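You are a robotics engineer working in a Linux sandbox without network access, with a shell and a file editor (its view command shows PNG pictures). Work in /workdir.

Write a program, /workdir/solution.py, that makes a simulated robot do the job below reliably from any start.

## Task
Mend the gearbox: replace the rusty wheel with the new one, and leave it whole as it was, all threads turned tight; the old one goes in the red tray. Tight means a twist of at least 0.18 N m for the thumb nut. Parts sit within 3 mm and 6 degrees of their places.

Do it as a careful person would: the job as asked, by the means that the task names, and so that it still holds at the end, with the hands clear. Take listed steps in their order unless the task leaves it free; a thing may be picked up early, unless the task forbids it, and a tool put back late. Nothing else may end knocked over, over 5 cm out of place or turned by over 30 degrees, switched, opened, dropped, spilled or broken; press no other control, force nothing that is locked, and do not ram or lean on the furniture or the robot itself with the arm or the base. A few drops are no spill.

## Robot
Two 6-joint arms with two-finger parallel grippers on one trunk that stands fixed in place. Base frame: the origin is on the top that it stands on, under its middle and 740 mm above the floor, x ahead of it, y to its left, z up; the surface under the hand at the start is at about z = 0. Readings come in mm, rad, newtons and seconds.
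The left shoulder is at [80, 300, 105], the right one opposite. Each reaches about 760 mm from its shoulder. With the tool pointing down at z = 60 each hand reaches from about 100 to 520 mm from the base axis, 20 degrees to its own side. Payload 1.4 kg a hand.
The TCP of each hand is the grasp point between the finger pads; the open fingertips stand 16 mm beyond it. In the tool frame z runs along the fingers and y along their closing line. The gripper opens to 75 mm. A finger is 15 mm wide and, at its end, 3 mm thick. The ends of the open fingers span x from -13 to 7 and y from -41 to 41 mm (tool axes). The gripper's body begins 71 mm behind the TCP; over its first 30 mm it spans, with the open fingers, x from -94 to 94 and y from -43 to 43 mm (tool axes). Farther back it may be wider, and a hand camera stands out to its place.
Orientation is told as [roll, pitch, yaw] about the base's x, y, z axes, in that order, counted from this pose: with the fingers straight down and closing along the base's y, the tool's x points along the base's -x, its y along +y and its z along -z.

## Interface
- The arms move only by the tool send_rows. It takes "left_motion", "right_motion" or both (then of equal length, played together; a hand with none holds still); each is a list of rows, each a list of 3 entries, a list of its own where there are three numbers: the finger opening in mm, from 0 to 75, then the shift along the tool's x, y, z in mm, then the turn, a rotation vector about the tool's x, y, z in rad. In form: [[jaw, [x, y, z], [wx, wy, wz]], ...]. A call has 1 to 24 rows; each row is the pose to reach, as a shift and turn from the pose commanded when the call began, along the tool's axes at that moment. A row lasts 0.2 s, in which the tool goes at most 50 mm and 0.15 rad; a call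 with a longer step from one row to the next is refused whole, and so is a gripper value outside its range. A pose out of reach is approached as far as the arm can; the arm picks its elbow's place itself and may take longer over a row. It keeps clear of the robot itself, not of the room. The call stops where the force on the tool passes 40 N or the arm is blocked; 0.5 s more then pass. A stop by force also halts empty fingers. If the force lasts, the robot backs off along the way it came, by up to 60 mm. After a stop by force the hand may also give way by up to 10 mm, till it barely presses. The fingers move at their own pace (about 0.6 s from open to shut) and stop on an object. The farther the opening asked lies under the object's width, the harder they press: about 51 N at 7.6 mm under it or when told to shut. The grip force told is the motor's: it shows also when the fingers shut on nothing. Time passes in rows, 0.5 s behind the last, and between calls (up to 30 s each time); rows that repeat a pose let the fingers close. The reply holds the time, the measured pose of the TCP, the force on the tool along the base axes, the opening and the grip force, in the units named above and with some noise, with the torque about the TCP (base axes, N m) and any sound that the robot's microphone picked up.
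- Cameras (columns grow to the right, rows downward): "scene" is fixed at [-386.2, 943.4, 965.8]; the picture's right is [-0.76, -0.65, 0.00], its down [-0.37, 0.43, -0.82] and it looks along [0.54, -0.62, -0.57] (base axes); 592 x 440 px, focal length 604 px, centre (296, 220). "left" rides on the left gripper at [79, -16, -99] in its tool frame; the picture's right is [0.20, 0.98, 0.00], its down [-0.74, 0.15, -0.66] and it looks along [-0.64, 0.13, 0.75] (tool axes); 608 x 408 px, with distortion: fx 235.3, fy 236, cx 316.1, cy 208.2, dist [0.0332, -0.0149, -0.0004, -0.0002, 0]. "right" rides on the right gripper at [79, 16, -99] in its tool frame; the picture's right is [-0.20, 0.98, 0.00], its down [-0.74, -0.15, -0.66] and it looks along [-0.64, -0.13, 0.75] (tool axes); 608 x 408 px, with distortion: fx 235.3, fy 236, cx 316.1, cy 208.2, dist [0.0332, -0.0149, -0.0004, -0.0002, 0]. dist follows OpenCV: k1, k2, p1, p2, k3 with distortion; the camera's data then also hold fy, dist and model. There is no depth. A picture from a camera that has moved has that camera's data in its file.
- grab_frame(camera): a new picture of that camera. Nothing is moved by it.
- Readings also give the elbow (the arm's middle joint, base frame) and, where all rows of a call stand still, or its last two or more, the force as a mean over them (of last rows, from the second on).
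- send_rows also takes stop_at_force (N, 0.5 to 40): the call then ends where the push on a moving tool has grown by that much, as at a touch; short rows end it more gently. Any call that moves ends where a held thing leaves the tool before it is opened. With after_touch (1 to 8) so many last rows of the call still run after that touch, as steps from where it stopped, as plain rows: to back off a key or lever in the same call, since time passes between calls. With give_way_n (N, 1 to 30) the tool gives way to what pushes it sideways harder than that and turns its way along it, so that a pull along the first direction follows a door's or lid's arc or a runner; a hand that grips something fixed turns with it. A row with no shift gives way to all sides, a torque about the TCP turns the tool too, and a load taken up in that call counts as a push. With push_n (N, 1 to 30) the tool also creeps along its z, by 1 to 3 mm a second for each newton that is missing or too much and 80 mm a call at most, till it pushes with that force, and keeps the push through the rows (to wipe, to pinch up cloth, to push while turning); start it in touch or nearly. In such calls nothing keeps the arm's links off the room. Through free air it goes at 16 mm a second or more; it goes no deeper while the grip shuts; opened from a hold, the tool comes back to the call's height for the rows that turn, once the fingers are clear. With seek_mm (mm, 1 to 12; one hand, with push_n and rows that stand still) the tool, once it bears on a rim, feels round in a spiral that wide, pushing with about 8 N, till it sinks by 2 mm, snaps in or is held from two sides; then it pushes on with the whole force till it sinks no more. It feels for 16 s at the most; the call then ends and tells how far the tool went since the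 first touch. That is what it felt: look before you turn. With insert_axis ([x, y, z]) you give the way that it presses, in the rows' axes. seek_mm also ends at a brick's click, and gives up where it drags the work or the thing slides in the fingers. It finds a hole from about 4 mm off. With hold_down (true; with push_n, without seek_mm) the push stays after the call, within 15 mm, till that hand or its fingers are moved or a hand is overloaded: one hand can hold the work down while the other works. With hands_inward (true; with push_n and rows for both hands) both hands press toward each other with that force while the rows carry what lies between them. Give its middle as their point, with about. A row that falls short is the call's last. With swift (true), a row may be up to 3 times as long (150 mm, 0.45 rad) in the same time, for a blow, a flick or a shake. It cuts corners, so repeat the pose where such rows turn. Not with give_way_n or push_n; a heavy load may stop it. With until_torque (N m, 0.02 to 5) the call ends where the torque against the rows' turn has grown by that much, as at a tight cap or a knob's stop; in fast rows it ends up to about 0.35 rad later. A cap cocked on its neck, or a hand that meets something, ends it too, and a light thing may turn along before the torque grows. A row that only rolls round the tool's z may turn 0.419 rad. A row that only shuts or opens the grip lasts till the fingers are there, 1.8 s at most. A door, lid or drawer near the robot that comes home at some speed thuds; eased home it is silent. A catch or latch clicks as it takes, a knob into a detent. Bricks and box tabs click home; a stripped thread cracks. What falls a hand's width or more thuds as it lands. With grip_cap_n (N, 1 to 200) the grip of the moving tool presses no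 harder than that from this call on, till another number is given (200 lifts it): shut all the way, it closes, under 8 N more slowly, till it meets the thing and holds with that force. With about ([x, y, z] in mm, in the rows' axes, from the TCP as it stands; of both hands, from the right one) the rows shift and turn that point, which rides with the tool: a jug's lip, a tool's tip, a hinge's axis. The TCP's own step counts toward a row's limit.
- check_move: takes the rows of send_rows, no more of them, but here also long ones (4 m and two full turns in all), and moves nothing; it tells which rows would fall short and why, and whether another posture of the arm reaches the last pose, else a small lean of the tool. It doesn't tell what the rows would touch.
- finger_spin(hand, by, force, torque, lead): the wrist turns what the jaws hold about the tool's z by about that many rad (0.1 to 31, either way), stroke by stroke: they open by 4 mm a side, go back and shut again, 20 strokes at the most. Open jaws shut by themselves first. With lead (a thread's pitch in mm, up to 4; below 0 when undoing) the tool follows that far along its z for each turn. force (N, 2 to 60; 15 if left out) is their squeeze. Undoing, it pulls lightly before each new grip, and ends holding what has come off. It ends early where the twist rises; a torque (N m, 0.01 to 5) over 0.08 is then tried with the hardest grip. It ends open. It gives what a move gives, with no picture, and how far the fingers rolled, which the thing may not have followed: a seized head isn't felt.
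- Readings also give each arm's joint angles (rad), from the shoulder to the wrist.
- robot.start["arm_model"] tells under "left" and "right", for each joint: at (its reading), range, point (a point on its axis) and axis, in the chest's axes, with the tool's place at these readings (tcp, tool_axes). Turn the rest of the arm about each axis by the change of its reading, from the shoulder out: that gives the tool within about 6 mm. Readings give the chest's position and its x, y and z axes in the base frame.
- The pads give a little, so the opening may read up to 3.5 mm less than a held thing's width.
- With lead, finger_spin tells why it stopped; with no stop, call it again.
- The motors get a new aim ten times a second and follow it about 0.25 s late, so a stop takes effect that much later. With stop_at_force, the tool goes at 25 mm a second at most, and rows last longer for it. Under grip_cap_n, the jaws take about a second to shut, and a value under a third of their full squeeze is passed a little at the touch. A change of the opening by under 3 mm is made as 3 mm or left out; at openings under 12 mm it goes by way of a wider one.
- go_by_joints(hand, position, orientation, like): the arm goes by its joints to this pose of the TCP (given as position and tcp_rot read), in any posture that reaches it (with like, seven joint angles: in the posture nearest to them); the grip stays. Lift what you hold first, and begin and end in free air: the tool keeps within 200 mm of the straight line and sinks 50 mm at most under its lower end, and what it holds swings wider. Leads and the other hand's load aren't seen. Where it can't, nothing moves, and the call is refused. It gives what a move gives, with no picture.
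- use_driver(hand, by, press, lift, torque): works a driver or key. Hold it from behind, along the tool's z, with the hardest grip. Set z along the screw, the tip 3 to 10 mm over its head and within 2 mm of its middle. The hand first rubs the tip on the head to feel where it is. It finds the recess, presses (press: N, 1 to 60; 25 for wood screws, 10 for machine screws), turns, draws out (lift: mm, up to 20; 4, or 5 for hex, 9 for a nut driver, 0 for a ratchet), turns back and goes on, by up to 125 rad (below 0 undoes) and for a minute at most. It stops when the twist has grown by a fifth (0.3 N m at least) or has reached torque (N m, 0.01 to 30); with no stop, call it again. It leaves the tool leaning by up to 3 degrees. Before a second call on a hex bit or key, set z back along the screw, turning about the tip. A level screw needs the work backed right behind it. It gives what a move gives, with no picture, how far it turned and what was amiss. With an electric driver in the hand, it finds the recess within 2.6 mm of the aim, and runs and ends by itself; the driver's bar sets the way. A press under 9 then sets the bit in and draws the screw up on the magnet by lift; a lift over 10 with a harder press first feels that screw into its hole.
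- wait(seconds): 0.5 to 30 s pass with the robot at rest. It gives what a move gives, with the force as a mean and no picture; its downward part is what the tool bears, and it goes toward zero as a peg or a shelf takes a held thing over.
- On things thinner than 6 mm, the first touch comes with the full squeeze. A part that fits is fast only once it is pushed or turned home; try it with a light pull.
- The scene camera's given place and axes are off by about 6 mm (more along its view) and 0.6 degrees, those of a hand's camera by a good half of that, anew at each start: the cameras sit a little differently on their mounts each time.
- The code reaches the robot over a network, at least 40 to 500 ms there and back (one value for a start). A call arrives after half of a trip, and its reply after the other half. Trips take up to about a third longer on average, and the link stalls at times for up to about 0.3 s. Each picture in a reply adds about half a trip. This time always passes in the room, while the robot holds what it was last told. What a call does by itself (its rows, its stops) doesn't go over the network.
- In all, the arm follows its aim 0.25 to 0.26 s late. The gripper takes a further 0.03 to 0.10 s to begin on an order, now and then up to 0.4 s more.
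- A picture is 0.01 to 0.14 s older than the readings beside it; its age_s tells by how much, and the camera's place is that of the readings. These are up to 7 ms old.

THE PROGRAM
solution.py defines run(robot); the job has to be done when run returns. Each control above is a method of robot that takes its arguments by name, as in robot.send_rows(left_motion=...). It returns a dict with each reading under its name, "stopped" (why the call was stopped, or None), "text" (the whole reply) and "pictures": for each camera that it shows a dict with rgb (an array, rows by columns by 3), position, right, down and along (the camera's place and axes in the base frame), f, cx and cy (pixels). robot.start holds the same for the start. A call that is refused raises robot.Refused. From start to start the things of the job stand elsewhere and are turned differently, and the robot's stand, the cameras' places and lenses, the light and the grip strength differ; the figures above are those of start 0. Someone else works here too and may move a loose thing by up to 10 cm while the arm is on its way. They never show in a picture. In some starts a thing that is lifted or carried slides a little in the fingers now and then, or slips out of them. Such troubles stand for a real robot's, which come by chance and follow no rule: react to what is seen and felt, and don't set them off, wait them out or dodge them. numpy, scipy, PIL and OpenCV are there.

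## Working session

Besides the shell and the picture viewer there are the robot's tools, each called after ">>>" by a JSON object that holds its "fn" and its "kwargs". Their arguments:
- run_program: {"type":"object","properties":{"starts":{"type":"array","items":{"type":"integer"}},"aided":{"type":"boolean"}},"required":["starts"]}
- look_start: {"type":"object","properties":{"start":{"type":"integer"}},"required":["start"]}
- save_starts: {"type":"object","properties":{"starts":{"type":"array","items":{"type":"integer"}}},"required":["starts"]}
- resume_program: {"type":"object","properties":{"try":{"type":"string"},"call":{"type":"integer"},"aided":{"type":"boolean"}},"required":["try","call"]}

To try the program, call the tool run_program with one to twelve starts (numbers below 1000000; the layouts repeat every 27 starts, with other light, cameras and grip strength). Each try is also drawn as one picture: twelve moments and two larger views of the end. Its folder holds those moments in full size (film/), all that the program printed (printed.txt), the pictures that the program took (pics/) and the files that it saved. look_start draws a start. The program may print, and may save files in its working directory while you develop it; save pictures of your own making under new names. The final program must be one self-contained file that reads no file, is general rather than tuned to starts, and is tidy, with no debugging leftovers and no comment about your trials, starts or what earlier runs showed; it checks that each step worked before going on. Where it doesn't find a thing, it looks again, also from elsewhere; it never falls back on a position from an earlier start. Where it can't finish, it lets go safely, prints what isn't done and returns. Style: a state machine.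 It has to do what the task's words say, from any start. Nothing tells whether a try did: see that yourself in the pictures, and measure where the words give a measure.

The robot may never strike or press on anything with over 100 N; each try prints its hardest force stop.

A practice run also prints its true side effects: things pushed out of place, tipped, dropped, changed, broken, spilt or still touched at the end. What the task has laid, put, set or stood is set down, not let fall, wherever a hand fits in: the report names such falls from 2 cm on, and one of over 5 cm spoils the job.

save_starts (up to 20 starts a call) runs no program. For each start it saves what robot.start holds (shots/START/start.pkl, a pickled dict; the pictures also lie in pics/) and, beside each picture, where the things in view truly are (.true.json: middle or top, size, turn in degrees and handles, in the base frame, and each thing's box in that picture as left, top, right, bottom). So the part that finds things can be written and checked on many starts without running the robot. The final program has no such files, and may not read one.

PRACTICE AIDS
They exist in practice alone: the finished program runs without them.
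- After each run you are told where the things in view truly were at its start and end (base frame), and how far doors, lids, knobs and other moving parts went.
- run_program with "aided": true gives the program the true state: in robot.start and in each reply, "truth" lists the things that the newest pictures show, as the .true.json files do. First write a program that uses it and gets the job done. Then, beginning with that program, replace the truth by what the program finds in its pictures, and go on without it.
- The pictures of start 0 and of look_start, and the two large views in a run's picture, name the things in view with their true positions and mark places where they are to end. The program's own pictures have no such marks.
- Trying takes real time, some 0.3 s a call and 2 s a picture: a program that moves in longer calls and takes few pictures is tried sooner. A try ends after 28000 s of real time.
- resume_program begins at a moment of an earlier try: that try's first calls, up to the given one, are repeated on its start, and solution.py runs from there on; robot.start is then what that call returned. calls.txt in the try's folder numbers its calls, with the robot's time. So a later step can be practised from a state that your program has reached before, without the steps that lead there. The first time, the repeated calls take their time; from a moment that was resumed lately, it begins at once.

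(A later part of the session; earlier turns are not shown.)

```bash
cd /workdir && cat src/60_cell.py src/70_moves.py
```

```text
# ---------------------------------------------------------------- what the robot knows

ALL_ROUND = np.arange(0, 2 * np.pi - 0.01, np.pi / 12)


class Part:
    """A loose thing. It is mounted on the gearbox, held in a hand or lying about, and may be lost."""

    def __init__(self, name, shape, hues, period, seat=None, entry=0.0, grip=(0, 0, 0), width=0.0,
                 headings=ALL_ROUND, rest=np.eye(4)):
        self.name, self.shape, self.hues = name, shape, hues
        self.period = period                    # the least turn after which it looks the same
        self.seat, self.entry = seat, entry     # its place in the gearbox, and the height where it meets its pin
        self.grip, self.width, self.headings = np.array(grip, float), width, headings
        self.rest = rest                        # how it lies on a table
        self.mounted = seat                     # its pose in the gearbox's frame
        self.lying, self.lost = None, False     # its pose in the base frame; if lost, the last one known
        self.hand = self.held = self.gripped = None

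    @property
    def jaw(self):
        return self.width + 14

    def place(self, mounted=None, lying=None, hand=None, held=None):
        if self.hand:
            self.hand.load = None
        self.mounted, self.lying, self.lost = mounted, lying, False
        self.hand, self.held, self.gripped = hand, held, held
        if hand:
            hand.load = self

    def lose(self, near=None):
        self.place(lying=near)
        self.lost = True

    def alike(self, pose):
        return [pose @ flat(0, 0, 0, yaw) for yaw in np.arange(0, 2 * np.pi - 0.01, self.period)]


class Table:
    """Where the table was bare when it was last seen."""
    STEP, CORNER, CELLS = 5.0, np.array([0.0, -680.0]), (107, 273)

    def __init__(self):
        self.points = lattice(*map(np.arange, self.CELLS), [0]).reshape(*self.CELLS, 3) * self.STEP + [*self.CORNER, 0]
        self.bare = np.zeros(self.CELLS, np.uint8)
        self.distance = np.zeros(self.CELLS)

    def learn(self, picture, carried):
        eye, uv = picture.camera[:3, 3], picture.project(self.points)
        wood = cv2.medianBlur(picture.hue("wood").astype(np.float32), 5)
        glare = (picture.hue("grey") > 0.3) & (picture.tint[2] > 0.2) & (wood < 0.5)
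        unclear = np.maximum(picture.covered(carried), cv2.dilate(glare.astype(np.float32), np.ones((5, 5))))
        seen = picture.holds(uv) & (norm(self.points - eye) < 2.3 * eye[2]) & (picture.sample(uv, unclear) == 0)
        self.bare[seen] = picture.sample(uv, wood)[seen] > 0.5
        self.distance = self.STEP * cv2.distanceTransform(np.pad(self.bare, 1), cv2.DIST_L2, 5)[1:-1, 1:-1]

    def room(self, points):
        """How far it is from each point to the nearest place that is not known to be bare."""
        cell = ((points[..., :2] - self.CORNER) / self.STEP).round().astype(int).clip(0, np.array(self.CELLS) - 1)
        return self.distance[cell[..., 0], cell[..., 1]]


def moved_rows(rows, T):
    return np.c_[apply(T, rows[:, :3]), rows[:, 3:6] @ T[:3, :3].T, rows[:, 6:]]


def best_fit(fits):
    return max(fits, key=lambda fit: fit[1])


class Cell:
    """The hands, the gearbox and the loose things, and how pictures bring them up to date."""

    def __init__(self, robot):
        self.link, self.table = Link(robot), Table()
        self.hands = [Hand(self.link, side) for side in ("right", "left")]
        self.housing, self.pole, self.box = housing_shape(), pole_shape(), None
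        # Kalman filter: the gearbox's x, y and yaw, then the joint offsets of both arms
        self.state, self.spread = np.zeros(15), np.eye(15) * 0.04 ** 2

        wheel, nut, grey = wheel_shape(), nut_shape(), ("grey",)
        along_arm = np.add.outer([-np.pi / 2, np.pi / 2], [0, -0.25, 0.25]).ravel()
        self.crank = Part("crank", crank_shape(), ("grey", "red"), 2 * np.pi, flat(SHAFT, 0, 49), 63.5, (0, 0, 20.5), 26,
                          along_arm, frame(rodrigues([-0.187, 0, 0]), (0, 0, 2.4)))
        self.nuts = [Part("thumb nut", nut, grey, TOOTH, flat(x, 0, 46.2), 58, (0, 0, 19.5), 29) for x in STUDS]
        self.cover = Part("cover", cover_shape(), grey, 2 * np.pi, flat(0, 0, 42), 60, (*KNOB, 24.5), 17.5)
        self.old, self.new = [Part(name, wheel, hues, TOOTH, flat(AXLE, 0, 28), 43, (0, 0, 34), 21)
                              for name, hues in (("rusty wheel", ("rust",)), ("new wheel", grey))]
        self.brass = Part("brass wheel", brass_shape(), (), TOOTH, flat(SHAFT, 0, 28, TOOTH / 2))
        self.tray = Part("red tray", tray_shape(), ("red",), np.pi)
        self.parts = [self.crank, *self.nuts, self.cover, self.old, self.new, self.brass, self.tray]
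        self.new.lose()
        self.tray.lose()

    def pose_of(self, part):
        if part.hand:
            return part.hand.pose() @ part.held
        return part.lying if part.mounted is None else self.box @ part.mounted

    def carried(self):
        return [(hand.load.shape, self.pose_of(hand.load)) for hand in self.hands if hand.load]

    def things(self, but=None):
        """Shape and pose of all that is known to stand on the table."""
        if self.box is None:
            return []
        standing = [p for p in self.parts if p is not but and not p.hand and not p.lost]
        return [(self.housing, self.box), (self.pole, np.eye(4))] + [(p.shape, self.pose_of(p)) for p in standing]

    def clearance(self, points, but=None):
        least = 100.0
        for shape, pose in self.things(but):
            local = apply(inverse(pose), points)
            near = local[((local > shape.skin.min(0) - 40) & (local < shape.skin.max(0) + 40)).all(1)]
            if len(near):
                least = min(least, shape.distance(near).min())
        return least

    def look(self, hand):
        picture = hand.look()
        hand.check_load()
        if hand.load:
            self.fit_held(hand.load, picture)
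        if hand.calibrated:
            self.table.learn(picture, self.carried())
        return picture

    def fit_held(self, part, picture):
        """How the part sits in the fingers: about as it was gripped, unless the picture says that it has slid."""
        tool = part.hand.pose()

        def fit(held, slack, stages):
            T, share = align(picture, lambda T: moved_rows(picture.visible(part.shape, T @ held), held), tool, slack, stages)
            return inverse(tool) @ T @ held, share

        firm = fit(part.gripped, [1.5, 0.5, 0.5, 0.005, 0.006, 0.04], FINE)
        slid = best_fit(fit(part.held, [4, 0.6, 4, 0.01, 0.1, 0.1], stages) for stages in (FINE, WIDE))
        if slid[1] > max(firm[1] + 0.04, 0.3):
            part.held = part.gripped = slid[0]
        elif firm[1] > 0.25:
            part.held = firm[0]
        return max(firm[1], slid[1])

    # -------- the gearbox

    def box_rows(self, picture, box):
        pieces = [(self.housing, np.eye(4))] + [(p.shape, p.mounted) for p in self.parts if p.mounted is not None]
        placed, carried = [(shape, box @ at) for shape, at in pieces], self.carried()
        return np.vstack([moved_rows(picture.visible(*placed[i], carried + placed[:i] + placed[i + 1:]), at)
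                          for i, (_, at) in enumerate(pieces)])

    def find_box(self, picture):
        def fit(guess, stages):
            return align(picture, lambda box: self.box_rows(picture, box), guess, [15, 15, 15, 0.1, 0.1, 0.1], stages)

        best = (None, 0) if self.box is None else fit(self.box, WIDE[1:])
        if best[1] < 0.42:
            for guess in plate_guesses(picture, self.box):
                best = best_fit([best, fit(guess, WIDE)])
                if best[1] > 0.42:
                    break
        return best

    def sight_box(self, hand):
        """Takes a picture and sets the hand's pose by the gearbox in it. None if it doesn't show."""
        picture = self.look(hand)
        seen, share = self.find_box(picture)
        if share < 0.36 or not self.reckon(hand, inverse(seen) @ hand.pose()):
            return None
        hand.place_camera(picture)
        return picture

    def reckon(self, hand, relative):
        """Brings in a sighting of the tool's pose in the gearbox's frame. False if it can't be true."""
        q, own = hand.read_joints(), 3 + 6 * self.hands.index(hand) + np.arange(6)

        def update(state, spread):
            now = state
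            for _ in range(3):
                tool, J = hand.chain.solve(q + now[own])
                box = flat(now[0], now[1], 0, now[2])
                H = np.zeros((6, 15))
                H[:, own], H[0, 0], H[1, 1], H[:, 2] = J, -1, -1, -np.r_[np.cross(UP, tool[:3, 3] - box[:3, 3]), UP]
                miss = gap(tool, box @ relative) + H @ (now - state)
                S = H @ spread @ H.T + np.diag([1.0] * 3 + [0.006 ** 2] * 3) + J @ J.T * 0.004 ** 2
                gain = np.linalg.solve(S, H @ spread).T
                now = state + gain @ miss
            return now, spread - gain @ H @ spread, miss @ np.linalg.solve(S, miss)

        state, spread, surprise = update(self.state, self.spread + np.diag([0.05, 0.05, 1e-6] + [1e-7] * 12))
        if self.box is None or surprise > 25:
            box = hand.chain.pose(q + self.state[own]) @ inverse(relative)
            spread = self.spread.copy()
            spread[:3], spread[:, :3] = 0, 0
            state, spread, surprise = update(np.r_[box[:2, 3], yaw_of(box), self.state[3:]],
                                             spread + np.diag([1e4, 1e4, 1] + [0] * 12))
            if surprise > 60:
                return False
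        self.state, self.spread, self.box = state, spread, flat(state[0], state[1], 0, state[2])
        hand.offsets, hand.calibrated = state[own], True
        for _ in range(2):
            tool, J = hand.chain.solve(q + hand.offsets)
            hand.offsets = hand.offsets + np.linalg.solve(J, gap(tool, self.box @ relative))
        return True

    def fit_mounted(self, part, picture, guesses, slack):
        """The pose in the gearbox's frame that fits best, from any of the guesses, and the share of edges found."""
        others = self.things(part) + self.carried()
        pose, share = best_fit(align(picture, lambda T: picture.visible(part.shape, T, others), self.box @ guess, slack)
                               for guess in guesses)
        return inverse(self.box) @ pose, share

    # -------- loose things

    def spot(self, part, picture):
        """Looks for a lying part in a picture, first where it was. True if it is there."""
        others = self.things(part) + self.carried()
        finder = Finder(picture, part.shape, part.hues, others)
        phases = [flat(0, 0, 0, k * TOOTH / 3) for k in ((0, 1, -1) if part in (self.old, self.new) else (0,))]
        depth = 1.0 if part is not self.new else 8.0

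        def guesses():
            if not part.lost:
                yield part.lying
            yaws = np.arange(0, part.period, 0.26) if part.period > 1 else [0]
            stances = [flat(0, 0, 0, yaw) @ part.rest for yaw in yaws]
            yield from finder.guesses(self.table.points, stances)

        for guess in guesses():
            pose, share = best_fit(align(picture, lambda T: picture.visible(part.shape, T, others), guess @ phase,
                                         [8, 8, depth, 0.015, 0.015, 0.15], WIDE) for phase in phases)
            if share > (0.3 if guess is part.lying else 0.38) and finder.score(pose) > 0.35 and -8 < pose[2, 3] < 25:
                part.place(lying=pose)
                return True
        return False


# ---------------------------------------------------------------- moving about and handling parts

CRUISE, MARGIN = 52.0, 13.0   # on its way, all of a hand stays this high, and this far from known things
LEANS = (0.0, 0.19, -0.19, 0.38, 0.55)


class Handler(Cell):
    """Looks for parts, picks them up and sets them down."""

    def lift_clear(self, pose, body):
        pose = raised(pose, max(0.0, CRUISE - apply(pose, body)[:, 2].min()))
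        while self.clearance(apply(pose, body)) < MARGIN and pose[2, 3] < 170:
            pose = raised(pose, 5)
        return pose

    def travel(self, hand, goal, jaw=None):
        """Straight up, across and straight down, after the other hand has made way."""
        for other in self.hands:
            if other is not hand and other.pose()[1, 3] * other.mirror[1, 1] < 270:
                self.retire(other)
        body = hand_points(max(hand.opening, jaw or 0))
        if hand.load:
            body = np.vstack([body, apply(hand.load.held, hand.load.shape.skin)])
        way = [self.lift_clear(pose, body) for pose in hand.way(hand.pose(), goal)]
        heights = np.array([pose[2, 3] for pose in way])
        heights = np.minimum(np.maximum.accumulate(heights), np.maximum.accumulate(heights[::-1])[::-1])
        way = [hand.leaned(raised(pose, z - pose[2, 3])) for pose, z in zip(way, heights)]
        if not hand.aim_known:
            hand.shift(UP * (heights[0] - hand.pose()[2, 3]))
            hand.regain_aim()
        aims = [hand.aim_for(pose) for pose in (way[0], *way, way[-1], hand.leaned(goal))]
        if not hand.glide(*aims, jaw=jaw):
            raise Trouble(f"the {hand.side} hand was stopped on its way")

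    def retire(self, hand):
        side = hand.mirror[1, 1]
        goal = pointing((255, 385 * side, 150), 0.4 * side, 0.1)
        if norm(gap(hand.pose(), goal)[:3]) > 25:
            self.travel(hand, goal)

    def viewpoint(self, hand, target, roll=0.0, height=140.0):
        """A pose from which the target shows ahead of the fingers; None if the hand has none."""
        for lean in (0.3, 0.1, 0.5, 0.7, -0.1, -0.3):
            tool = pointing((0, 0, height), hand.chain.bearing(target) + roll, lean)
            camera = tool @ hand.camera
            ray = camera[:3, :3] @ [0, -0.42, 1]
            tool = shifted(tool, target - camera[:3, 3] - ray * (target[2] - camera[2, 3]) / ray[2])
            if tool[0, 3] < 390 and hand.reaches(tool):
                return tool
        return None

    def view(self, target, hands=None, **options):
        """Brings the nearest hand that can to where it sees the target, and returns it."""
        for hand in sorted(hands or self.hands, key=lambda h: norm(target[:2] - h.chain.foot)):
            tool = self.viewpoint(hand, np.asarray(target, float), **options)
            if tool is not None:
                self.travel(hand, tool, None if hand.load else OPEN)
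                return hand
        return None

    def locate_box(self, hand):
        middle = np.array([240.0, 0, 20]) if self.box is None else apply(self.box, (0, 0, 20))
        for roll, dx, dy in ((0, 0, 0), (0.6, 0, 0), (-0.6, 0, 0), (0, -60, -110), (0, 90, 0), (0, -60, 110), (0, 90, -130), (0, 90, 130)):
            if self.view(middle + [dx, dy, 0], [hand], roll=roll, height=160) and self.sight_box(hand):
                return
        raise Trouble(f"the {hand.side} hand doesn't find the gearbox")

    def see_box(self, hand):
        """A picture with the gearbox in it, from where the hand is."""
        picture = self.sight_box(hand) or self.sight_box(hand)
        if picture is None:
            self.locate_box(hand)
            raise Trouble("the gearbox was not where it had been")
        return picture

    def locate(self, part):
        """Looks for a lost part: round where it was, then all over the table, then from other sides."""
        if not part.lost:
            return
        places = lattice([140, 270, 400], np.arange(-520, 521, 149.0), [0])
        near = np.array([330, -330 if part is self.tray else 260, 0]) if part.lying is None else part.lying[:3, 3] * [1, 1, 0]
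        places = np.vstack([near, places[np.argsort(norm(places - near))]])
        for count, roll in ((1, 0.0), (1, 0.9), (7, 0.0), (4, -0.9), (99, 0.5)):
            for place in places[:count]:
                hand = self.view(place, roll=roll)
                if hand and self.spot(part, self.look(hand)):
                    return
        raise Trouble(f"the {part.name} is nowhere to be seen")

    # -------- picking up

    def awkwardness(self, hand, tool):
        """The arm's strain, and at the gearbox how far the camera is from its best side."""
        at_box = norm(tool[:2, 3] - self.box[:2, 3]) < 90
        return hand.strain(tool) + at_box * 0.25 * wrap(heading_of(tool) - yaw_of(self.box) - np.pi / 2) ** 2

    def can_work(self, hand, part, tool):
        """Can the hand hold the part at this pose, open its fingers there and rise?"""
        fingers = np.vstack([hand_points(part.width), hand_points(part.jaw)])
        return hand.reaches(tool) and hand.reaches(raised(tool, 24)) and self.clearance(apply(tool, fingers), part) > 0.5

    def choose_grip(self, part, goals, leans=LEANS):
        """The easiest hand and tool pose, in the part's frame, that serve for one of the goals too; else for none."""
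        pose = self.pose_of(part)
        grips = [(hand, pointing(part.grip, heading, lean), abs(lean))
                 for hand in self.hands for heading in part.headings for lean in leans]
        grips = sorted(((self.awkwardness(hand, pose @ grip) + 2 * lean, hand, grip) for hand, grip, lean in grips
                        if hand.radius(pose @ grip) < 560), key=lambda option: option[0])
        best = (np.inf, None, None)
        for cost, hand, grip in grips:
            if cost < best[0] and self.can_work(hand, part, pose @ grip):
                cost += self.best_goal(hand, part, grip, goals)[0] if goals else 0
                best = min(best, (cost, hand, grip), key=lambda option: option[0])
        if best[1] is None:
            raise Trouble(f"no hand can take the {part.name}")
        return best[1:]

    def best_goal(self, hand, part, grip, goals):
        """Cost and pose of the easiest goal for a part in this grip; None in place of it if none can be reached."""
        options = sorted(((self.awkwardness(hand, goal @ grip), goal) for goal in goals if hand.radius(goal @ grip) < 560),
                         key=lambda option: option[0])
        return next((option for option in options[:4] if self.can_work(hand, part, option[1] @ grip)), (8.0, None))

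    def close_in(self, hand, part, grip):
        """Brings the open fingers round a part, with a look at each stage. False if it has been moved."""
        def tool():
            return self.pose_of(part) @ grip

        for height in (45, 22, 0, 0):
            before = tool()
            if height == 45:
                self.travel(hand, raised(before, height), part.jaw)
            elif norm(gap(hand.pose(), raised(before, height))[:3]) > 3:
                hand.move(raised(before, height), pace=12)
            if height < 45:
                hand.settle(raised(before, height), *((1.5, 3.0, 0.03) if height else ()))
            if part.mounted is not None:
                self.see_box(hand)
            elif not self.spot(part, self.look(hand)):
                part.lose(part.lying)
                return False
            change = gap(before, tool())
            if norm(change[:2]) > 6 + height / 4 or abs(change[5]) > 0.3:
                return False
            if height == 0 and norm(gap(hand.pose(), tool())[:3]) < 1.3:
                return True
        return hand.settle(tool(), 1.5, 2.0, 0.04)

    def reach_for(self, part, goals=None, leans=LEANS):
        for _ in range(5):
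            self.locate(part)
            hand, grip = self.choose_grip(part, goals, leans)
            if self.close_in(hand, part, grip):
                return hand
        raise Trouble(f"the fingers don't get round the {part.name}")

    def squeeze(self, hand, part):
        hand.grip(0)
        if abs(hand.opening - part.width + 0.7) > 3.5:
            raise Trouble(f"the fingers have missed the {part.name}")

    def take(self, hand, part):
        """From now on the part goes with the hand, whose pads have centred it."""
        held = inverse(hand.pose()) @ self.pose_of(part)
        axis = apply(held, part.grip)
        held = turned(held, [-np.arcsin(held[1, 2]), 0, 0], axis)
        part.place(hand=hand, held=shifted(held, [0, -axis[1], 0]))

    def draw_up(self, part, height):
        """Lifts a held part till its underside is at a height, easing it where it sticks."""
        hand, stuck = part.hand, 0
        while (left := height - self.pose_of(part)[2, 3]) > 1:
            hand.shift(UP * min(left + 2, 20 - hand.lead()), pace=4)
            if hand.lead() > 14:
                stuck += 1
                hand.wiggle(1.5 * stuck, 0.01 * stuck)
            if stuck > 3 or not hand.aim_known:
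                return False
        return True

    def pick(self, part, goals=None):
        hand, mounted = self.reach_for(part, goals), part.mounted
        self.squeeze(hand, part)
        self.take(hand, part)
        self.look(hand)
        if not self.draw_up(part, self.pose_of(part)[2, 3] + 12 if mounted is None else part.entry + 6):
            pose = self.pose_of(part)
            hand.shift(UP * -hand.lead())
            part.place(*((None, pose) if mounted is None else (mounted, None)))
            raise Trouble(f"the {part.name} doesn't come up")

    def fetch(self, part, goals):
        """Gets the part into a hand that can put it at one of the goals, by way of the table if need be."""
        for _ in range(3):
            if not part.hand:
                self.pick(part, goals())
            goal = self.best_goal(part.hand, part, inverse(part.held), goals())[1]
            if goal is not None:
                return goal
            self.park(part, min(self.hands, key=lambda hand: hand.radius(goals()[0])))
        raise Trouble(f"no hand gets the {part.name} to its place")

    # -------- setting down

    def footprint(self, part):
        fingers = apply(inverse(part.held), hand_points(part.jaw))
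        points = np.vstack([part.shape.skin, fingers[fingers[:, 2] < 35]])
        return points[np.unique((points[:, :2] / 10).round(), axis=0, return_index=True)[1]]

    def parking_spot(self, part, taker):
        """A pose on bare table, within easy reach of the part's hand and of the hand that is to take it next."""
        hand, grip, outline = part.hand, inverse(part.held), self.footprint(part)
        spots = self.table.points[::3, ::3].reshape(-1, 3)
        spots = spots[(spots[:, 0] > 90) & (spots[:, 0] < 360) & (self.table.room(spots) > 25)]
        for foot in (hand.chain.foot, taker.chain.foot):
            spots = spots[abs(norm(spots[:, :2] - foot) - 315) < 135]
        options = []
        for yaw in ALL_ROUND:
            stance = flat(0, 0, 0, yaw) @ part.rest
            for spot, room in zip(spots, self.table.room(spots[:, None] + apply(stance, outline)).min(1, initial=99)):
                pose = shifted(stance, spot)
                if room > 14 and abs(hand.roll(pose @ grip)) < 1.6:
                    far = max(0, taker.radius(pose) - 350) / 40 + norm(spot - self.box[:3, 3]) / 500
                    options.append((hand.strain(pose @ grip) + far + max(0, 50 - room) / 20, pose))
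        for _, pose in sorted(options, key=lambda option: option[0])[:300]:
            if self.clearance(apply(pose, outline)) > 18 and self.can_work(hand, part, pose @ grip):
                return pose
        return None

    def park(self, part, taker=None):
        hand = part.hand
        for attempt in range(8):
            pose = self.parking_spot(part, taker or hand)
            if pose is None:
                bearing = (0.5, -0.2, 1.1, -0.8)[attempt % 4] * hand.mirror[1, 1]
                if self.view(flat(*hand.chain.foot, 0, bearing)[:3] @ [290, 0, 0, 1], [hand]):
                    self.look(hand)
                continue
            self.travel(hand, raised(pose, CRUISE) @ inverse(part.held))
            self.look(hand)
            if self.table.room(apply(pose, self.footprint(part))).min() > 6 and self.set_down(part, pose):
                return
        raise Trouble(f"there is no room for the {part.name}")

    def set_down(self, part, pose):
        """Lowers a part from above a pose till it stands, and lets go. False if something is in the way."""
        hand = part.hand
        hand.move(raised(pose, 7) @ inverse(part.held), pace=12)
        hand.settle(raised(pose, 7) @ inverse(part.held), 2.0, 4.0, 0.02, 2)
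        for step in (7, 4, 4, 4, 4):
            before = hand.pose()[2, 3]
            hand.shift(-UP * step, pace=3)
            if before - hand.pose()[2, 3] < 1.2 and hand.lead() < -4:
                break
        else:
            raise Trouble(f"the {part.name} finds nothing to stand on")
        if self.pose_of(part)[2, 3] - pose[2, 3] > 7:
            return False
        lying = self.pose_of(part)
        self.let_go(part, lying=raised(lying, pose[2, 3] - lying[2, 3]))
        if not self.spot(part, self.look(hand)):
            part.lose(part.lying)
        return True

    def let_go(self, part, **place):
        hand = part.hand
        hand.shift(UP * max(0.0, -2.5 - hand.lead()), rest=0)
        part.place(**place)
        hand.grip(part.jaw)
        hand.shift(UP * 30, pace=12)
```

```bash
cd /workdir && cat src/80_fit.py src/90_job.py dev/dbg.py dev/mk.sh dev/lab.py dev/ov.py
```

```text
# ---------------------------------------------------------------- fitting parts

THREAD_START = 54.2   # height of a nut's underside where its thread takes
TIGHT = 0.45          # N m as the motors tell it, which includes their friction


class Fitter(Handler):
    """Puts parts on their pins and works the thumb nuts."""

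    def height_of(self, part):
        return self.pose_of(part)[2, 3]

    def line_up(self, part, seat, height):
        """Holds the part over its seat, by looks at both."""
        hand = part.hand

        def tool():
            return self.box @ raised(seat, height - seat[2, 3]) @ inverse(part.held)

        hand.move(tool(), pace=10)
        for _ in range(5):
            hand.settle(tool(), 0.35, 0.9, 0.006 if part is self.cover else 0.014)
            self.see_box(hand)
            error = gap(hand.pose(), tool())
            if norm(error[:2]) < 0.5 and abs(error[5]) < (0.007 if part is self.cover else 0.03):
                return
            if norm(error[:2]) > 8:
                raise Trouble("the gearbox has moved")

    def sink(self, part, floor, push):
        """Lowers a part till it stops, and wiggles it where it stops above the floor. True if it gets there."""
        hand, wiggles = part.hand, [4.0, 3.2, 2.4]
        for _ in range(24):
            before = self.height_of(part)
            lead = 5.5 if before > part.entry - 3 else push
            hand.shift(-UP * max(0.0, min(5.0, lead + hand.lead() + min(before - floor, 2.0))), pace=2.5)
            if before - self.height_of(part) > 0.4 or hand.lead() > 1 - lead:
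                continue
            if self.height_of(part) < floor + 1.6:
                return True
            if not wiggles:
                break
            hand.wiggle(wiggles.pop(), 0.015 if part is self.cover else 0.06)
        return False

    def insert(self, part, seat, floor, push=6.0):
        """Brings a held part down on its pin or pins."""
        hand = part.hand
        self.travel(hand, self.box @ raised(seat, 76 - seat[2, 3]) @ inverse(part.held))
        self.see_box(hand)
        for _ in range(3):
            self.line_up(part, seat, part.entry + 2.5)
            if self.sink(part, floor, push):
                return
            self.draw_up(part, part.entry + 5)
        raise Trouble(f"the {part.name} doesn't go on")

    def seat_for(self, part, seat):
        """Fetches a part for a seat, and returns that seat turned as suits the hand."""
        goal = self.fetch(part, lambda: part.alike(self.box @ seat))
        return inverse(self.box) @ goal

    def sits(self, part, picture):
        """Does the picture show the part in its seat?"""
        guesses = [raised(part.mounted, z) for z in (0, 3)]
        pose, share = self.fit_mounted(part, picture, guesses, [0.4, 0.4, 3, 0.01, 0.01, 0.05])
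        return share > 0.28 and abs(pose[2, 3] - part.seat[2, 3]) < 2.2

    # -------- thumb nuts

    def axis_of(self, nut):
        return apply(self.box @ nut.mounted, nut.grip)

    def heading_in(self, hand, low, high):
        middle = (low + high) / 2
        return middle + wrap(heading_of(hand.pose()) - middle)

    def regrip(self, hand, nut, start, end):
        hand.grip(nut.jaw - 2)
        if not hand.twirl(self.axis_of(nut), start, end):
            raise Trouble("the hand was stopped beside a thumb nut")
        self.squeeze(hand, nut)

    def unscrew(self, nut):
        """Turns a nut till a light pull takes it off its stud."""
        hand = self.reach_for(nut, leans=(0.0,))
        low, high = hand.roll_span(self.axis_of(nut))
        heading, rise = self.heading_in(hand, low, high), (high - low) / (2 * np.pi) * THREAD
        for _ in range(18):
            self.regrip(hand, nut, heading, low)
            step = min(rise, THREAD_START - nut.mounted[2, 3])
            if not hand.twirl(self.axis_of(nut), low, high, step):
                raise Trouble("a thumb nut doesn't turn")
            nut.mounted, heading = raised(nut.mounted, step), high
            if nut.mounted[2, 3] > THREAD_START - 0.7:
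                aim, before = hand.aim, hand.pose()[2, 3]
                hand.shift(UP * 8, pace=4)
                if hand.pose()[2, 3] - before > 2.5:
                    nut.mounted = raised(nut.mounted, hand.pose()[2, 3] - before)
                    self.take(hand, nut)
                    if self.draw_up(nut, nut.entry + 6):
                        return
                    nut.place(mounted=raised(nut.seat, THREAD_START - nut.seat[2, 3]))
                hand.glide(aim)
        raise Trouble("a thumb nut doesn't come off")

    def twist(self, hand):
        return hand.reading("moment")[2]

    def tighten(self, hand, nut, heading):
        """Small turns till the twist is enough. Returns the new heading, and whether it is."""
        most = 0.0
        for _ in range(12):
            most = max(most, self.twist(hand))
            if most > TIGHT:
                break
            hand.glide(turned(hand.aim, -0.06 * UP, hand.aim[:3, 3]), rest=2)
            heading -= 0.06
        return heading, most > 0.75 * TIGHT

    def screw_down(self, hand, nut):
        """Turns a gripped nut down its stud till it is tight, and lets go of it."""
        low, high = hand.roll_span(self.axis_of(nut))
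        heading = self.heading_in(hand, low, high)
        for _ in range(20):
            if heading - low < 1.0:
                self.regrip(hand, nut, heading, high)
                heading = high
            step = min((heading - low) / (2 * np.pi) * THREAD, nut.mounted[2, 3] - nut.seat[2, 3])
            ran = hand.twirl(self.axis_of(nut) - UP, heading, low, -step, until_torque=0.2)
            nut.mounted, heading = raised(nut.mounted, -step), self.heading_in(hand, low, high)
            if not ran or self.twist(hand) > 0.25:
                if heading - low < 0.8:
                    self.regrip(hand, nut, heading, low + 2)
                    heading = low + 2
                heading, tight = self.tighten(hand, nut, heading)
                if tight:
                    hand.grip(nut.jaw)
                    hand.shift(UP * 30, pace=12)
                    return
        raise Trouble("a thumb nut doesn't get tight")


# ---------------------------------------------------------------- the job

class Step(Enum):
    SURVEY = "find the gearbox, the new wheel and the red tray"
    CRANK_OFF = "take off the crank"
    NUTS_OFF = "take off the thumb nuts"
    COVER_OFF = "take off the cover"
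    OLD_WHEEL_OUT = "put the rusty wheel in the red tray"
    NEW_WHEEL_IN = "put in the new wheel"
    COVER_ON = "put the cover back"
    NUTS_ON = "turn the thumb nuts on tight"
    CRANK_ON = "put the crank back"
    INSPECT = "look the work over"
    DONE = "done"


class Job(Fitter):
    """One method for each step. Each can be begun again after trouble, and returns the step that follows."""

    def __init__(self, robot):
        super().__init__(robot)
        self.tight = set()

    def survey(self):
        for hand in self.hands:
            if not hand.calibrated:
                if not hand.find_camera():
                    self.retire(hand)
                    hand.find_camera()
                self.locate_box(hand)
            self.locate_box(hand)
            for bearing in (-0.35, 0.25, 0.9):
                if self.view(apply(flat(*hand.chain.foot, 0, bearing * hand.mirror[1, 1]), (310, 0, 0)), [hand]):
                    picture = self.look(hand)
                    for part in (self.tray, self.new):
                        if part.lost:
                            self.spot(part, picture)
        self.locate(self.tray)
        self.locate(self.new)
        return Step.CRANK_OFF

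    def put_aside(self, part):
        if part.mounted is not None:
            self.pick(part)
        if part.hand:
            self.park(part)
        if part.lost:
            self.locate(part)

    def crank_off(self):
        self.put_aside(self.crank)
        return Step.NUTS_OFF

    def nuts_off(self):
        for nut in self.nuts:
            if nut.mounted is not None:
                self.unscrew(nut)
            self.put_aside(nut)
        return Step.COVER_OFF

    def cover_off(self):
        self.put_aside(self.cover)
        return Step.OLD_WHEEL_OUT

    def in_tray(self, part):
        if part.lying is None or part.lost or self.tray.lost:
            return False
        return (abs(apply(inverse(self.tray.lying), part.lying[:3, 3])) < (55, 40, 12)).all()

    def old_wheel_out(self):
        old, tray = self.old, self.tray
        for _ in range(4):
            self.locate(tray)
            self.locate(old)
            if self.in_tray(old):
                return Step.NEW_WHEEL_IN
            goal = self.fetch(old, lambda: old.alike(flat(*tray.lying[:2, 3], 4)))
            self.travel(old.hand, raised(goal, CRUISE) @ inverse(old.held))
            if not self.spot(tray, self.look(old.hand)):
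                tray.lose(tray.lying)
            elif norm(gap(goal, tray.lying)[:2]) < 12:
                self.set_down(old, goal)
        raise Trouble("the rusty wheel is not in the tray")

    def brass_turn(self, hand):
        """By how much the brass wheel is turned from how it stood."""
        brass = self.brass
        guesses = [brass.mounted @ flat(0, 0, 0, k * TOOTH / 4) for k in (0, 1, -1, 2)]
        pose, share = self.fit_mounted(brass, self.see_box(hand), guesses, [0.2, 0.2, 0.2, 0.002, 0.002, 0.2])
        if share > 0.25:
            brass.mounted = brass.seat @ flat(0, 0, 0, wrap(yaw_of(pose) - yaw_of(brass.seat), TOOTH))
        return yaw_of(brass.mounted) - yaw_of(brass.seat)

    def mount(self, part, seat):
        self.insert(part, seat, seat[2, 3])
        hand = part.hand
        self.let_go(part, mounted=seat)
        if not self.sits(part, self.see_box(hand)):
            raise Trouble(f"the {part.name} doesn't sit in its place")
        return hand

    def new_wheel_in(self):
        new = self.new
        seat = self.seat_for(new, new.seat)
        self.travel(new.hand, self.box @ raised(seat, 48) @ inverse(new.held))
        hand = self.mount(new, seat @ flat(0, 0, 0, -self.brass_turn(new.hand)))
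        self.brass_turn(hand)
        return Step.COVER_ON

    def cover_on(self):
        self.mount(self.cover, self.seat_for(self.cover, self.cover.seat))
        return Step.NUTS_ON

    def nuts_on(self):
        for nut in self.nuts:
            if nut in self.tight:
                continue
            if nut.mounted is None:
                seat = self.seat_for(nut, nut.seat)
                self.insert(nut, seat, THREAD_START)
                hand = nut.hand
                nut.place(mounted=raised(seat, THREAD_START - seat[2, 3]))
            else:
                hand = self.reach_for(nut, leans=(0.0,))
                self.squeeze(hand, nut)
            self.screw_down(hand, nut)
            if not self.sits(nut, self.see_box(hand)):
                raise Trouble("a thumb nut is tight before it is down")
            self.tight.add(nut)
        return Step.CRANK_ON

    def crank_on(self):
        crank = self.crank
        turn = yaw_of(self.brass.mounted) - yaw_of(self.brass.seat)
        seat = self.seat_for(crank, crank.seat @ flat(0, 0, 0, turn))
        self.insert(crank, seat, seat[2, 3], push=20)
        hand = crank.hand
        hand.shift(UP * (-2.5 - hand.lead()))
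        hand.glide(turned(hand.aim, -turn * UP, hand.aim[:3, 3]))
        self.let_go(crank, mounted=crank.seat)
        if not self.sits(crank, self.see_box(hand)):
            raise Trouble("the crank doesn't sit in its place")
        return Step.INSPECT

    def inspect(self):
        return Step.DONE

    def recover(self):
        """Frees every hand that carries nothing from what it may be gripping."""
        for hand in self.hands:
            if not hand.load and hand.jaw == 0:
                hand.grip(min(OPEN, hand.opening + 14))

    def withdraw(self):
        """Sets down what is held, and takes the hands out of the way."""
        for hand in self.hands:
            try:
                if hand.load:
                    self.park(hand.load)
                self.retire(hand)
            except Trouble as trouble:
                print(f"The {hand.side} hand is not clear: {trouble}.")

    def work(self, step):
        failures = Counter()
        while step is not Step.DONE and failures[step] < 5:
            try:
                self.recover()
                step = getattr(self, step.name.lower())()
            except Trouble as trouble:
                failures[step] += 1
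                print(f"Trouble with '{step.value}': {trouble}.")
        self.withdraw()
        left = list(Step)[list(Step).index(step):-1]
        print("Not done: " + "; ".join(s.value for s in left) + "." if left else "The gearbox is mended.")


def run(robot):
    Job(robot).work(Step.SURVEY)


# ======== development hooks (not part of the final program)
import pickle, os, re, time, functools, traceback, sys
np.set_printoptions(precision=2,suppress=True,linewidth=220)
def brief(r):
    t=' | '.join(l for l in r['text'].split('\n') if not any(l.startswith(k) for k in('left_','right_','chest','time','left joints allow','right joints allow','taken')))
    return t[:400]
class DBG: n=0; link=None; job=None; depth=0; log=[]; save=True
def say(*a): print(f'[{DBG.n} {DBG.link.last["time"] if DBG.link else 0:.0f}s]'+' '*DBG.depth,*a,flush=True)
_call=Link.call
def call(self,name,**a):
    r=_call(self,name,**a); DBG.n+=1; DBG.link=self
    b=brief(r)
    if b: say(f'!! {name}: {b}')
    return r
Link.call=call
_play=Hand.play
def play(self,aims,jaw=None,**k):
    a0=self.aim
    try: return _play(self,aims,jaw,**k)
    finally:
        pickle.dump(dict(n=DBG.n,side=self.side,a0=a0,aim=self.aim,known=self.aim_known,rows=len(aims),read=self.read_pose(),q=self.read_joints(),F=self.reading('force'),M=self.reading('moment'),jaw=self.opening,load=self.load and self.load.name,pose=self.pose(),t=self.link.last['time'],where=[f.name for f in traceback.extract_stack()[-6:-1]]),open('plays.pkl','ab'))
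Hand.play=play
def snapshot():
    j=DBG.job
    return dict(box=j.box,parts=[dict(name=p.name,mounted=p.mounted,lying=p.lying,lost=p.lost,hand=p.hand and p.hand.side,held=p.held,gripped=p.gripped) for p in j.parts],bare=np.packbits(j.table.bare),state=j.state,spread=j.spread)
_look=Hand.look
def look(self):
    p=_look(self); L=self.link.last; p.n=DBG.n
    if DBG.save: pickle.dump(dict(data={k:v for k,v in L['pictures'][self.side].items()},side=self.side,tool=self.pose(),C=self.camera,opening=self.opening,q=self.read_joints(),truth=L.get('truth'),time=L['time'],extra=snapshot(),where=[f.name for f in traceback.extract_stack()[:-1] if f.name not in('w','look')][-5:]),open(f'look_{DBG.n:04d}.pkl','wb'))
    return p
Hand.look=look
def hs(h):
    T=h.pose(); return f'{h.side[0]} p={T[:3,3].round(1)} hd={heading_of(T):.2f} tilt={tilt_of(T):.2f} lead={(h.aim[:3,3]-h.read_pose()[:3,3]).round(1)} F={h.reading("force")} Mz={h.reading("moment")[2]} jaw={h.opening}'
def nm(x):
    if isinstance(x,Part): return x.name
    if isinstance(x,Hand): return x.side
    if isinstance(x,np.ndarray) and x.shape==(4,4): return f'<{x[0,3]:.1f},{x[1,3]:.1f},{x[2,3]:.1f} y{np.degrees(yaw_of(x if x[2,2]>0 else x[:3,:3]@DOWN)):.1f} t{np.degrees(tilt_of(x)):.1f}>'
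    if isinstance(x,(float,np.floating)): return f'{x:.2f}'
    if isinstance(x,tuple): return '('+', '.join(map(nm,x))+')'
    if isinstance(x,(bool,np.bool_,int,Enum)) or x is None: return str(x)
    if isinstance(x,np.ndarray) and x.size<7: return str(x)
    return '.'
def trace(cls,name,before=True,after=None):
    f=getattr(cls,name)
    def w(self,*a,**k):
        if isinstance(self,Cell): DBG.job=self
        if before: say(f'> {name}',*map(nm,a))
        DBG.depth+=before
        try: r=f(self,*a,**k)
        finally: DBG.depth-=before
        if after: say(f'< {name}',*([] if before else map(nm,a)),'=',nm(r),after(self,*a))
        return r
    setattr(cls,name,w)
no=lambda *a:''
for n in 'survey crank_off nuts_off cover_off old_wheel_out new_wheel_in cover_on nuts_on crank_on inspect withdraw pick park insert unscrew screw_down'.split(): trace(Job,n)
trace(Job,'travel',False,lambda s,h,*a:hs(h))
for n in 'choose_grip parking_spot fit_mounted sits brass_turn'.split(): trace(Job,n,False,no)
trace(Job,'find_box',False,no)
trace(Job,'fit_held',False,lambda s,p,*a:f'grip at {apply(p.held,p.grip)} axis {p.held[:2,2]} yaw {np.degrees(yaw_of(DOWN@p.held[:3,:3])):.1f}'+(' SLID' if p.held is p.gripped else ''))
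trace(Job,'spot',False,lambda s,p,*a:nm(p.lying))
for n in 'close_in squeeze tighten regrip'.split(): trace(Job,n,False,lambda s,h,*a:hs(h))
for n in 'draw_up line_up sink'.split(): trace(Job,n,False,lambda s,p,*a:hs(p.hand)+f' under={s.pose_of(p)[2,3]:.1f}')
trace(Job,'set_down',False,no)
trace(Hand,'wiggle',False,lambda h,*a:hs(h))
trace(Hand,'twirl',False,lambda h,*a:hs(h))
trace(Hand,'find_camera',False,no)
PLAIN=(np.ndarray,float,int,bool,str,type(None),np.floating,np.bool_)
def plain(o): return {k:v for k,v in o.__dict__.items() if isinstance(v,PLAIN)}
def save_state(j,step):
    pickle.dump(dict(step=step,n=DBG.n,start=DBG.start,job=plain(j),table=plain(j.table),hands=[plain(h) for h in j.hands],parts=[({k:getattr(p,k) for k in KEEP if hasattr(p,k)},p.hand and p.hand.side) for p in j.parts],tight=[n in j.tight for n in j.nuts]),open(f'state_{DBG.n:04d}.pkl','wb'))
KEEP='mounted lying lost held gripped'.split()
def hook(name):
    f=getattr(Job,name)
    def w(self):
        save_state(self,name.upper()); return f(self)
    setattr(Job,name,w)
for st in list(Step)[:-1]: hook(st.name.lower())
RESUME=None
def run(robot):
    if RESUME:
        S=pickle.load(open(RESUME,'rb')); now=dict(robot.start)
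        class Shim:
            start={**S['start'],**now}; Refused=robot.Refused
            def __getattr__(self,k): return getattr(robot,k)
        Shim.start['arm_model']=S['start']['arm_model']
        j=Job(Shim()); DBG.n=S['n']; DBG.start=S['start']; j.__dict__.update(S['job']); j.table.__dict__.update(S['table'])
        for h,d in zip(j.hands,S['hands']): h.__dict__.update(d)
        for p,(d,side) in zip(j.parts,S['parts']):
            p.__dict__.update(d); p.hand=next((h for h in j.hands if h.side==side),None)
            if p.hand: p.hand.load=p
        j.tight={n for n,t in zip(j.nuts,S['tight']) if t}; step=Step[S['step']]
    else:
        DBG.start={k:v for k,v in robot.start.items() if k!='pictures'}; j=Job(robot); step=Step.SURVEY
    DBG.job=j; DBG.link=j.link
    try: j.work(step)
    except Exception: traceback.print_exc(file=sys.stdout)
    print('\n'*2+'END',j.link.last['time'])
#!/bin/sh
cd /workdir; cat src/[1-9]*.py dev/dbg.py $1 > solution.py; python3 -m py_compile solution.py
exec(open('/workdir/dev/core.py').read())
def load_look(f):
    D=pickle.load(open(f,'rb')); p=Picture(D['data']); p.rgb=np.asarray(D['data']['rgb']); p.D=D; p.n=int(f[-8:-4]); p.file=f
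    if D['side']!='scene':
        p.free_rows=GRIPPER_ROW; p.camera=D['tool']@D['C']; p.own=[(finger_shape(round(D["opening"])),D['tool'])]; p.tool=D['tool']
    return p
def looks(d,*sel):
    fs=sorted(glob.glob(f'/workdir/runs/{d}/look_*.pkl'))
    if sel: fs=[f for f in fs if any((s[0]<=int(f[-8:-4])<=s[1]) if isinstance(s,tuple) else s==int(f[-8:-4]) for s in sel)]
    return [load_look(f) for f in fs]
def draw(pic,items,sc=3,box=None,gam=0.75,rad=18,label=None):
    im=(255*(pic.rgb[:,:,::-1]/255.)**gam).astype(np.uint8)
    im=cv2.resize(im,None,fx=sc,fy=sc,interpolation=cv2.INTER_CUBIC)
    for uv,col in items:
        for p in uv:
            if np.isfinite(p).all() and abs(p).max()<2000: cv2.circle(im,(int(((p[0]+.5)*sc-.5)*16),int(((p[1]+.5)*sc-.5)*16)),rad,col,-1,cv2.LINE_AA,4)
    if box is not None:
        box=np.clip(box,0,[pic.width,pic.height]*2); im=im[int(box[1]*sc):int(box[3]*sc),int(box[0]*sc):int(box[2]*sc)].copy()
    if im.size==0: im=np.zeros((20,20,3),np.uint8)
    cv2.putText(im,label or str(getattr(pic,'n','')),(4,14),0,0.5,(0,255,255),1)
    return im
def show(pic,shape,T,sc=4,half=55,others=(),**k):
    r=pic.visible(shape,T,others); uv=pic.project(apply(T,r[:,:3])); c=uv.mean(0) if len(uv) else pic.project(T[:3,3]); h=np.broadcast_to(half,2)
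    return draw(pic,[(uv,(0,255,0))],sc,np.r_[c-h,c+h].round(),**k)
def tile(ims,nc,out='/tmp/g.png'):
    H=max(i.shape[0] for i in ims); W=max(i.shape[1] for i in ims)
    ims=[np.pad(i,((0,H-i.shape[0]),(0,W-i.shape[1]),(0,0))) for i in ims]
    while len(ims)%nc: ims.append(ims[0]*0)
    cv2.imwrite(out,np.vstack([np.hstack(ims[i:i+nc]) for i in range(0,len(ims),nc)]))
def bundle(build,PAR,data,fixed=(),sched=((3,1.5),(3,1),(2,.7),(2,.6)),prior=0.3):
    """data: dicts pic,T,(others,damp,build)"""
    names=[k for k in PAR if k not in fixed]; P0=dict(PAR); PAR=dict(PAR)
    for reach,sig in sched:
        cache={}; M=[]
        for d in data:
            b=d.get('build',build)
            if b not in cache:
                S=b(PAR); A=S.table; dP=[]
                for k in names:
                    q=dict(PAR); q[k]+=1e-3; B=b(q).table
                    dP.append((B[:,:3]-A[:,:3])*1e3 if len(B)==len(A) else A[:,:3]*0)
                S.table=np.c_[A,np.arange(len(A))]; cache[b]=(S,np.stack(dP,-1))
            S,dP=cache[b]; pic=d['pic']; rows=pic.visible(S,d['T'],d.get('others',())); seen=inverse(pic.camera)@d['T']
            uv,n=pic.outline(apply(seen,rows[:,:3]),rows[:,3:6]@seen[:3,:3].T)
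            M.append((rows,dP[rows[:,14].astype(int)],uv,n)+pic.edges(uv,n,reach))
        x=np.zeros(len(names))
        for it in range(5):
            H=np.eye(len(names))*prior; b=-prior*(x+np.array([PAR[k]-P0[k] for k in names])); keep=[]; ee=[]
            for d,(rows,dP,uv,n,off,st) in zip(data,M):
                T=d['T']; pic=d['pic']; P=apply(T,rows[:,:3]+dP@x); cur=pic.project(P); res=((cur-uv)*n).sum(1)
                o,w=nearest_edges(off,st,res,sig); w=w*rows[:,13]
                g=np.stack([((pic.project(P+0.01*e)-cur)*n).sum(1)*100 for e in np.eye(3)],1); c=T[:3,3]
                Jp=np.c_[g,np.cross(P-c,g)]; Jm=np.einsum('ni,nik->nk',g@T[:3,:3],dP); r=o-res
                Hp=np.linalg.inv(Jp.T@(Jp*w[:,None])+np.diag(d.get('damp',[.01]*3+[100]*3))); Hpm=Jp.T@(Jm*w[:,None]); bp=Jp.T@(w*r)
                H+=Jm.T@(Jm*w[:,None])-Hpm.T@Hp@Hpm; b+=Jm.T@(w*r)-Hpm.T@Hp@bp; keep.append((Hp,Hpm,bp)); ee.append(np.sqrt((w*r*r).sum()/w.sum())); d['q']=w.sum()/rows[:,13].sum()
            dx=np.linalg.solve(H,b); x+=dx
            for d,(Hp,Hpm,bp) in zip(data,keep): d['T']=nudged(d['T'],Hp@(bp-Hpm@dx))
        for k,v in zip(names,x): PAR[k]+=v
        print(reach,sig,'rms',np.mean(ee).round(3),'q',np.mean([d['q'] for d in data]).round(3))
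    print({k:round(float(v),2) for k,v in PAR.items()})
    return PAR
# overlay: out dir scale ncols numbers
exec(open('/workdir/dev/lab.py').read())
SH={'crank':crank_shape(),'thumb nut':nut_shape(),'cover':cover_shape(),'rusty wheel':wheel_shape(),'new wheel':wheel_shape(),'brass wheel':brass_shape(),'red tray':tray_shape()}; HS=housing_shape()
def items(p):
    E=p.D['extra']; out=[]
    if E['box'] is not None: out.append((HS,E['box'],(0,255,0)))
    for q in E['parts']:
        if q['hand']==p.D['side']: out.append((SH[q['name']],p.tool@q['held'],(0,255,255)))
        elif q['mounted'] is not None and E['box'] is not None: out.append((SH[q['name']],E['box']@q['mounted'],(0,255,0)))
        elif q['lying'] is not None: out.append((SH[q['name']],q['lying'],(0,0,255) if q['lost'] else (255,255,0)))
    return out
def overlay(p,sc,box=(0,0,608,300),rad=12):
    I=items(p); L=[]
    for i,(s,T,c) in enumerate(I):
        r=p.visible(s,T,[(a,b) for k,(a,b,_) in enumerate(I) if k!=i]); L.append((p.project(apply(T,r[:,:3])),c))
    return draw(p,L,sc,np.array(box),rad=rad,gam=0.85,label=f"{p.n}{p.D['side'][0]} {p.D['where'][-2]}")
if __name__=='__main__' and len(sys.argv)>3:
    sel=[tuple(map(int,a.split('-'))) if '-' in a else int(a) for a in sys.argv[4:]]
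    tile([overlay(p,float(sys.argv[2]),rad=0 if float(sys.argv[2])<1 else 10) for p in looks(sys.argv[1],*sel)],int(sys.argv[3]))
```

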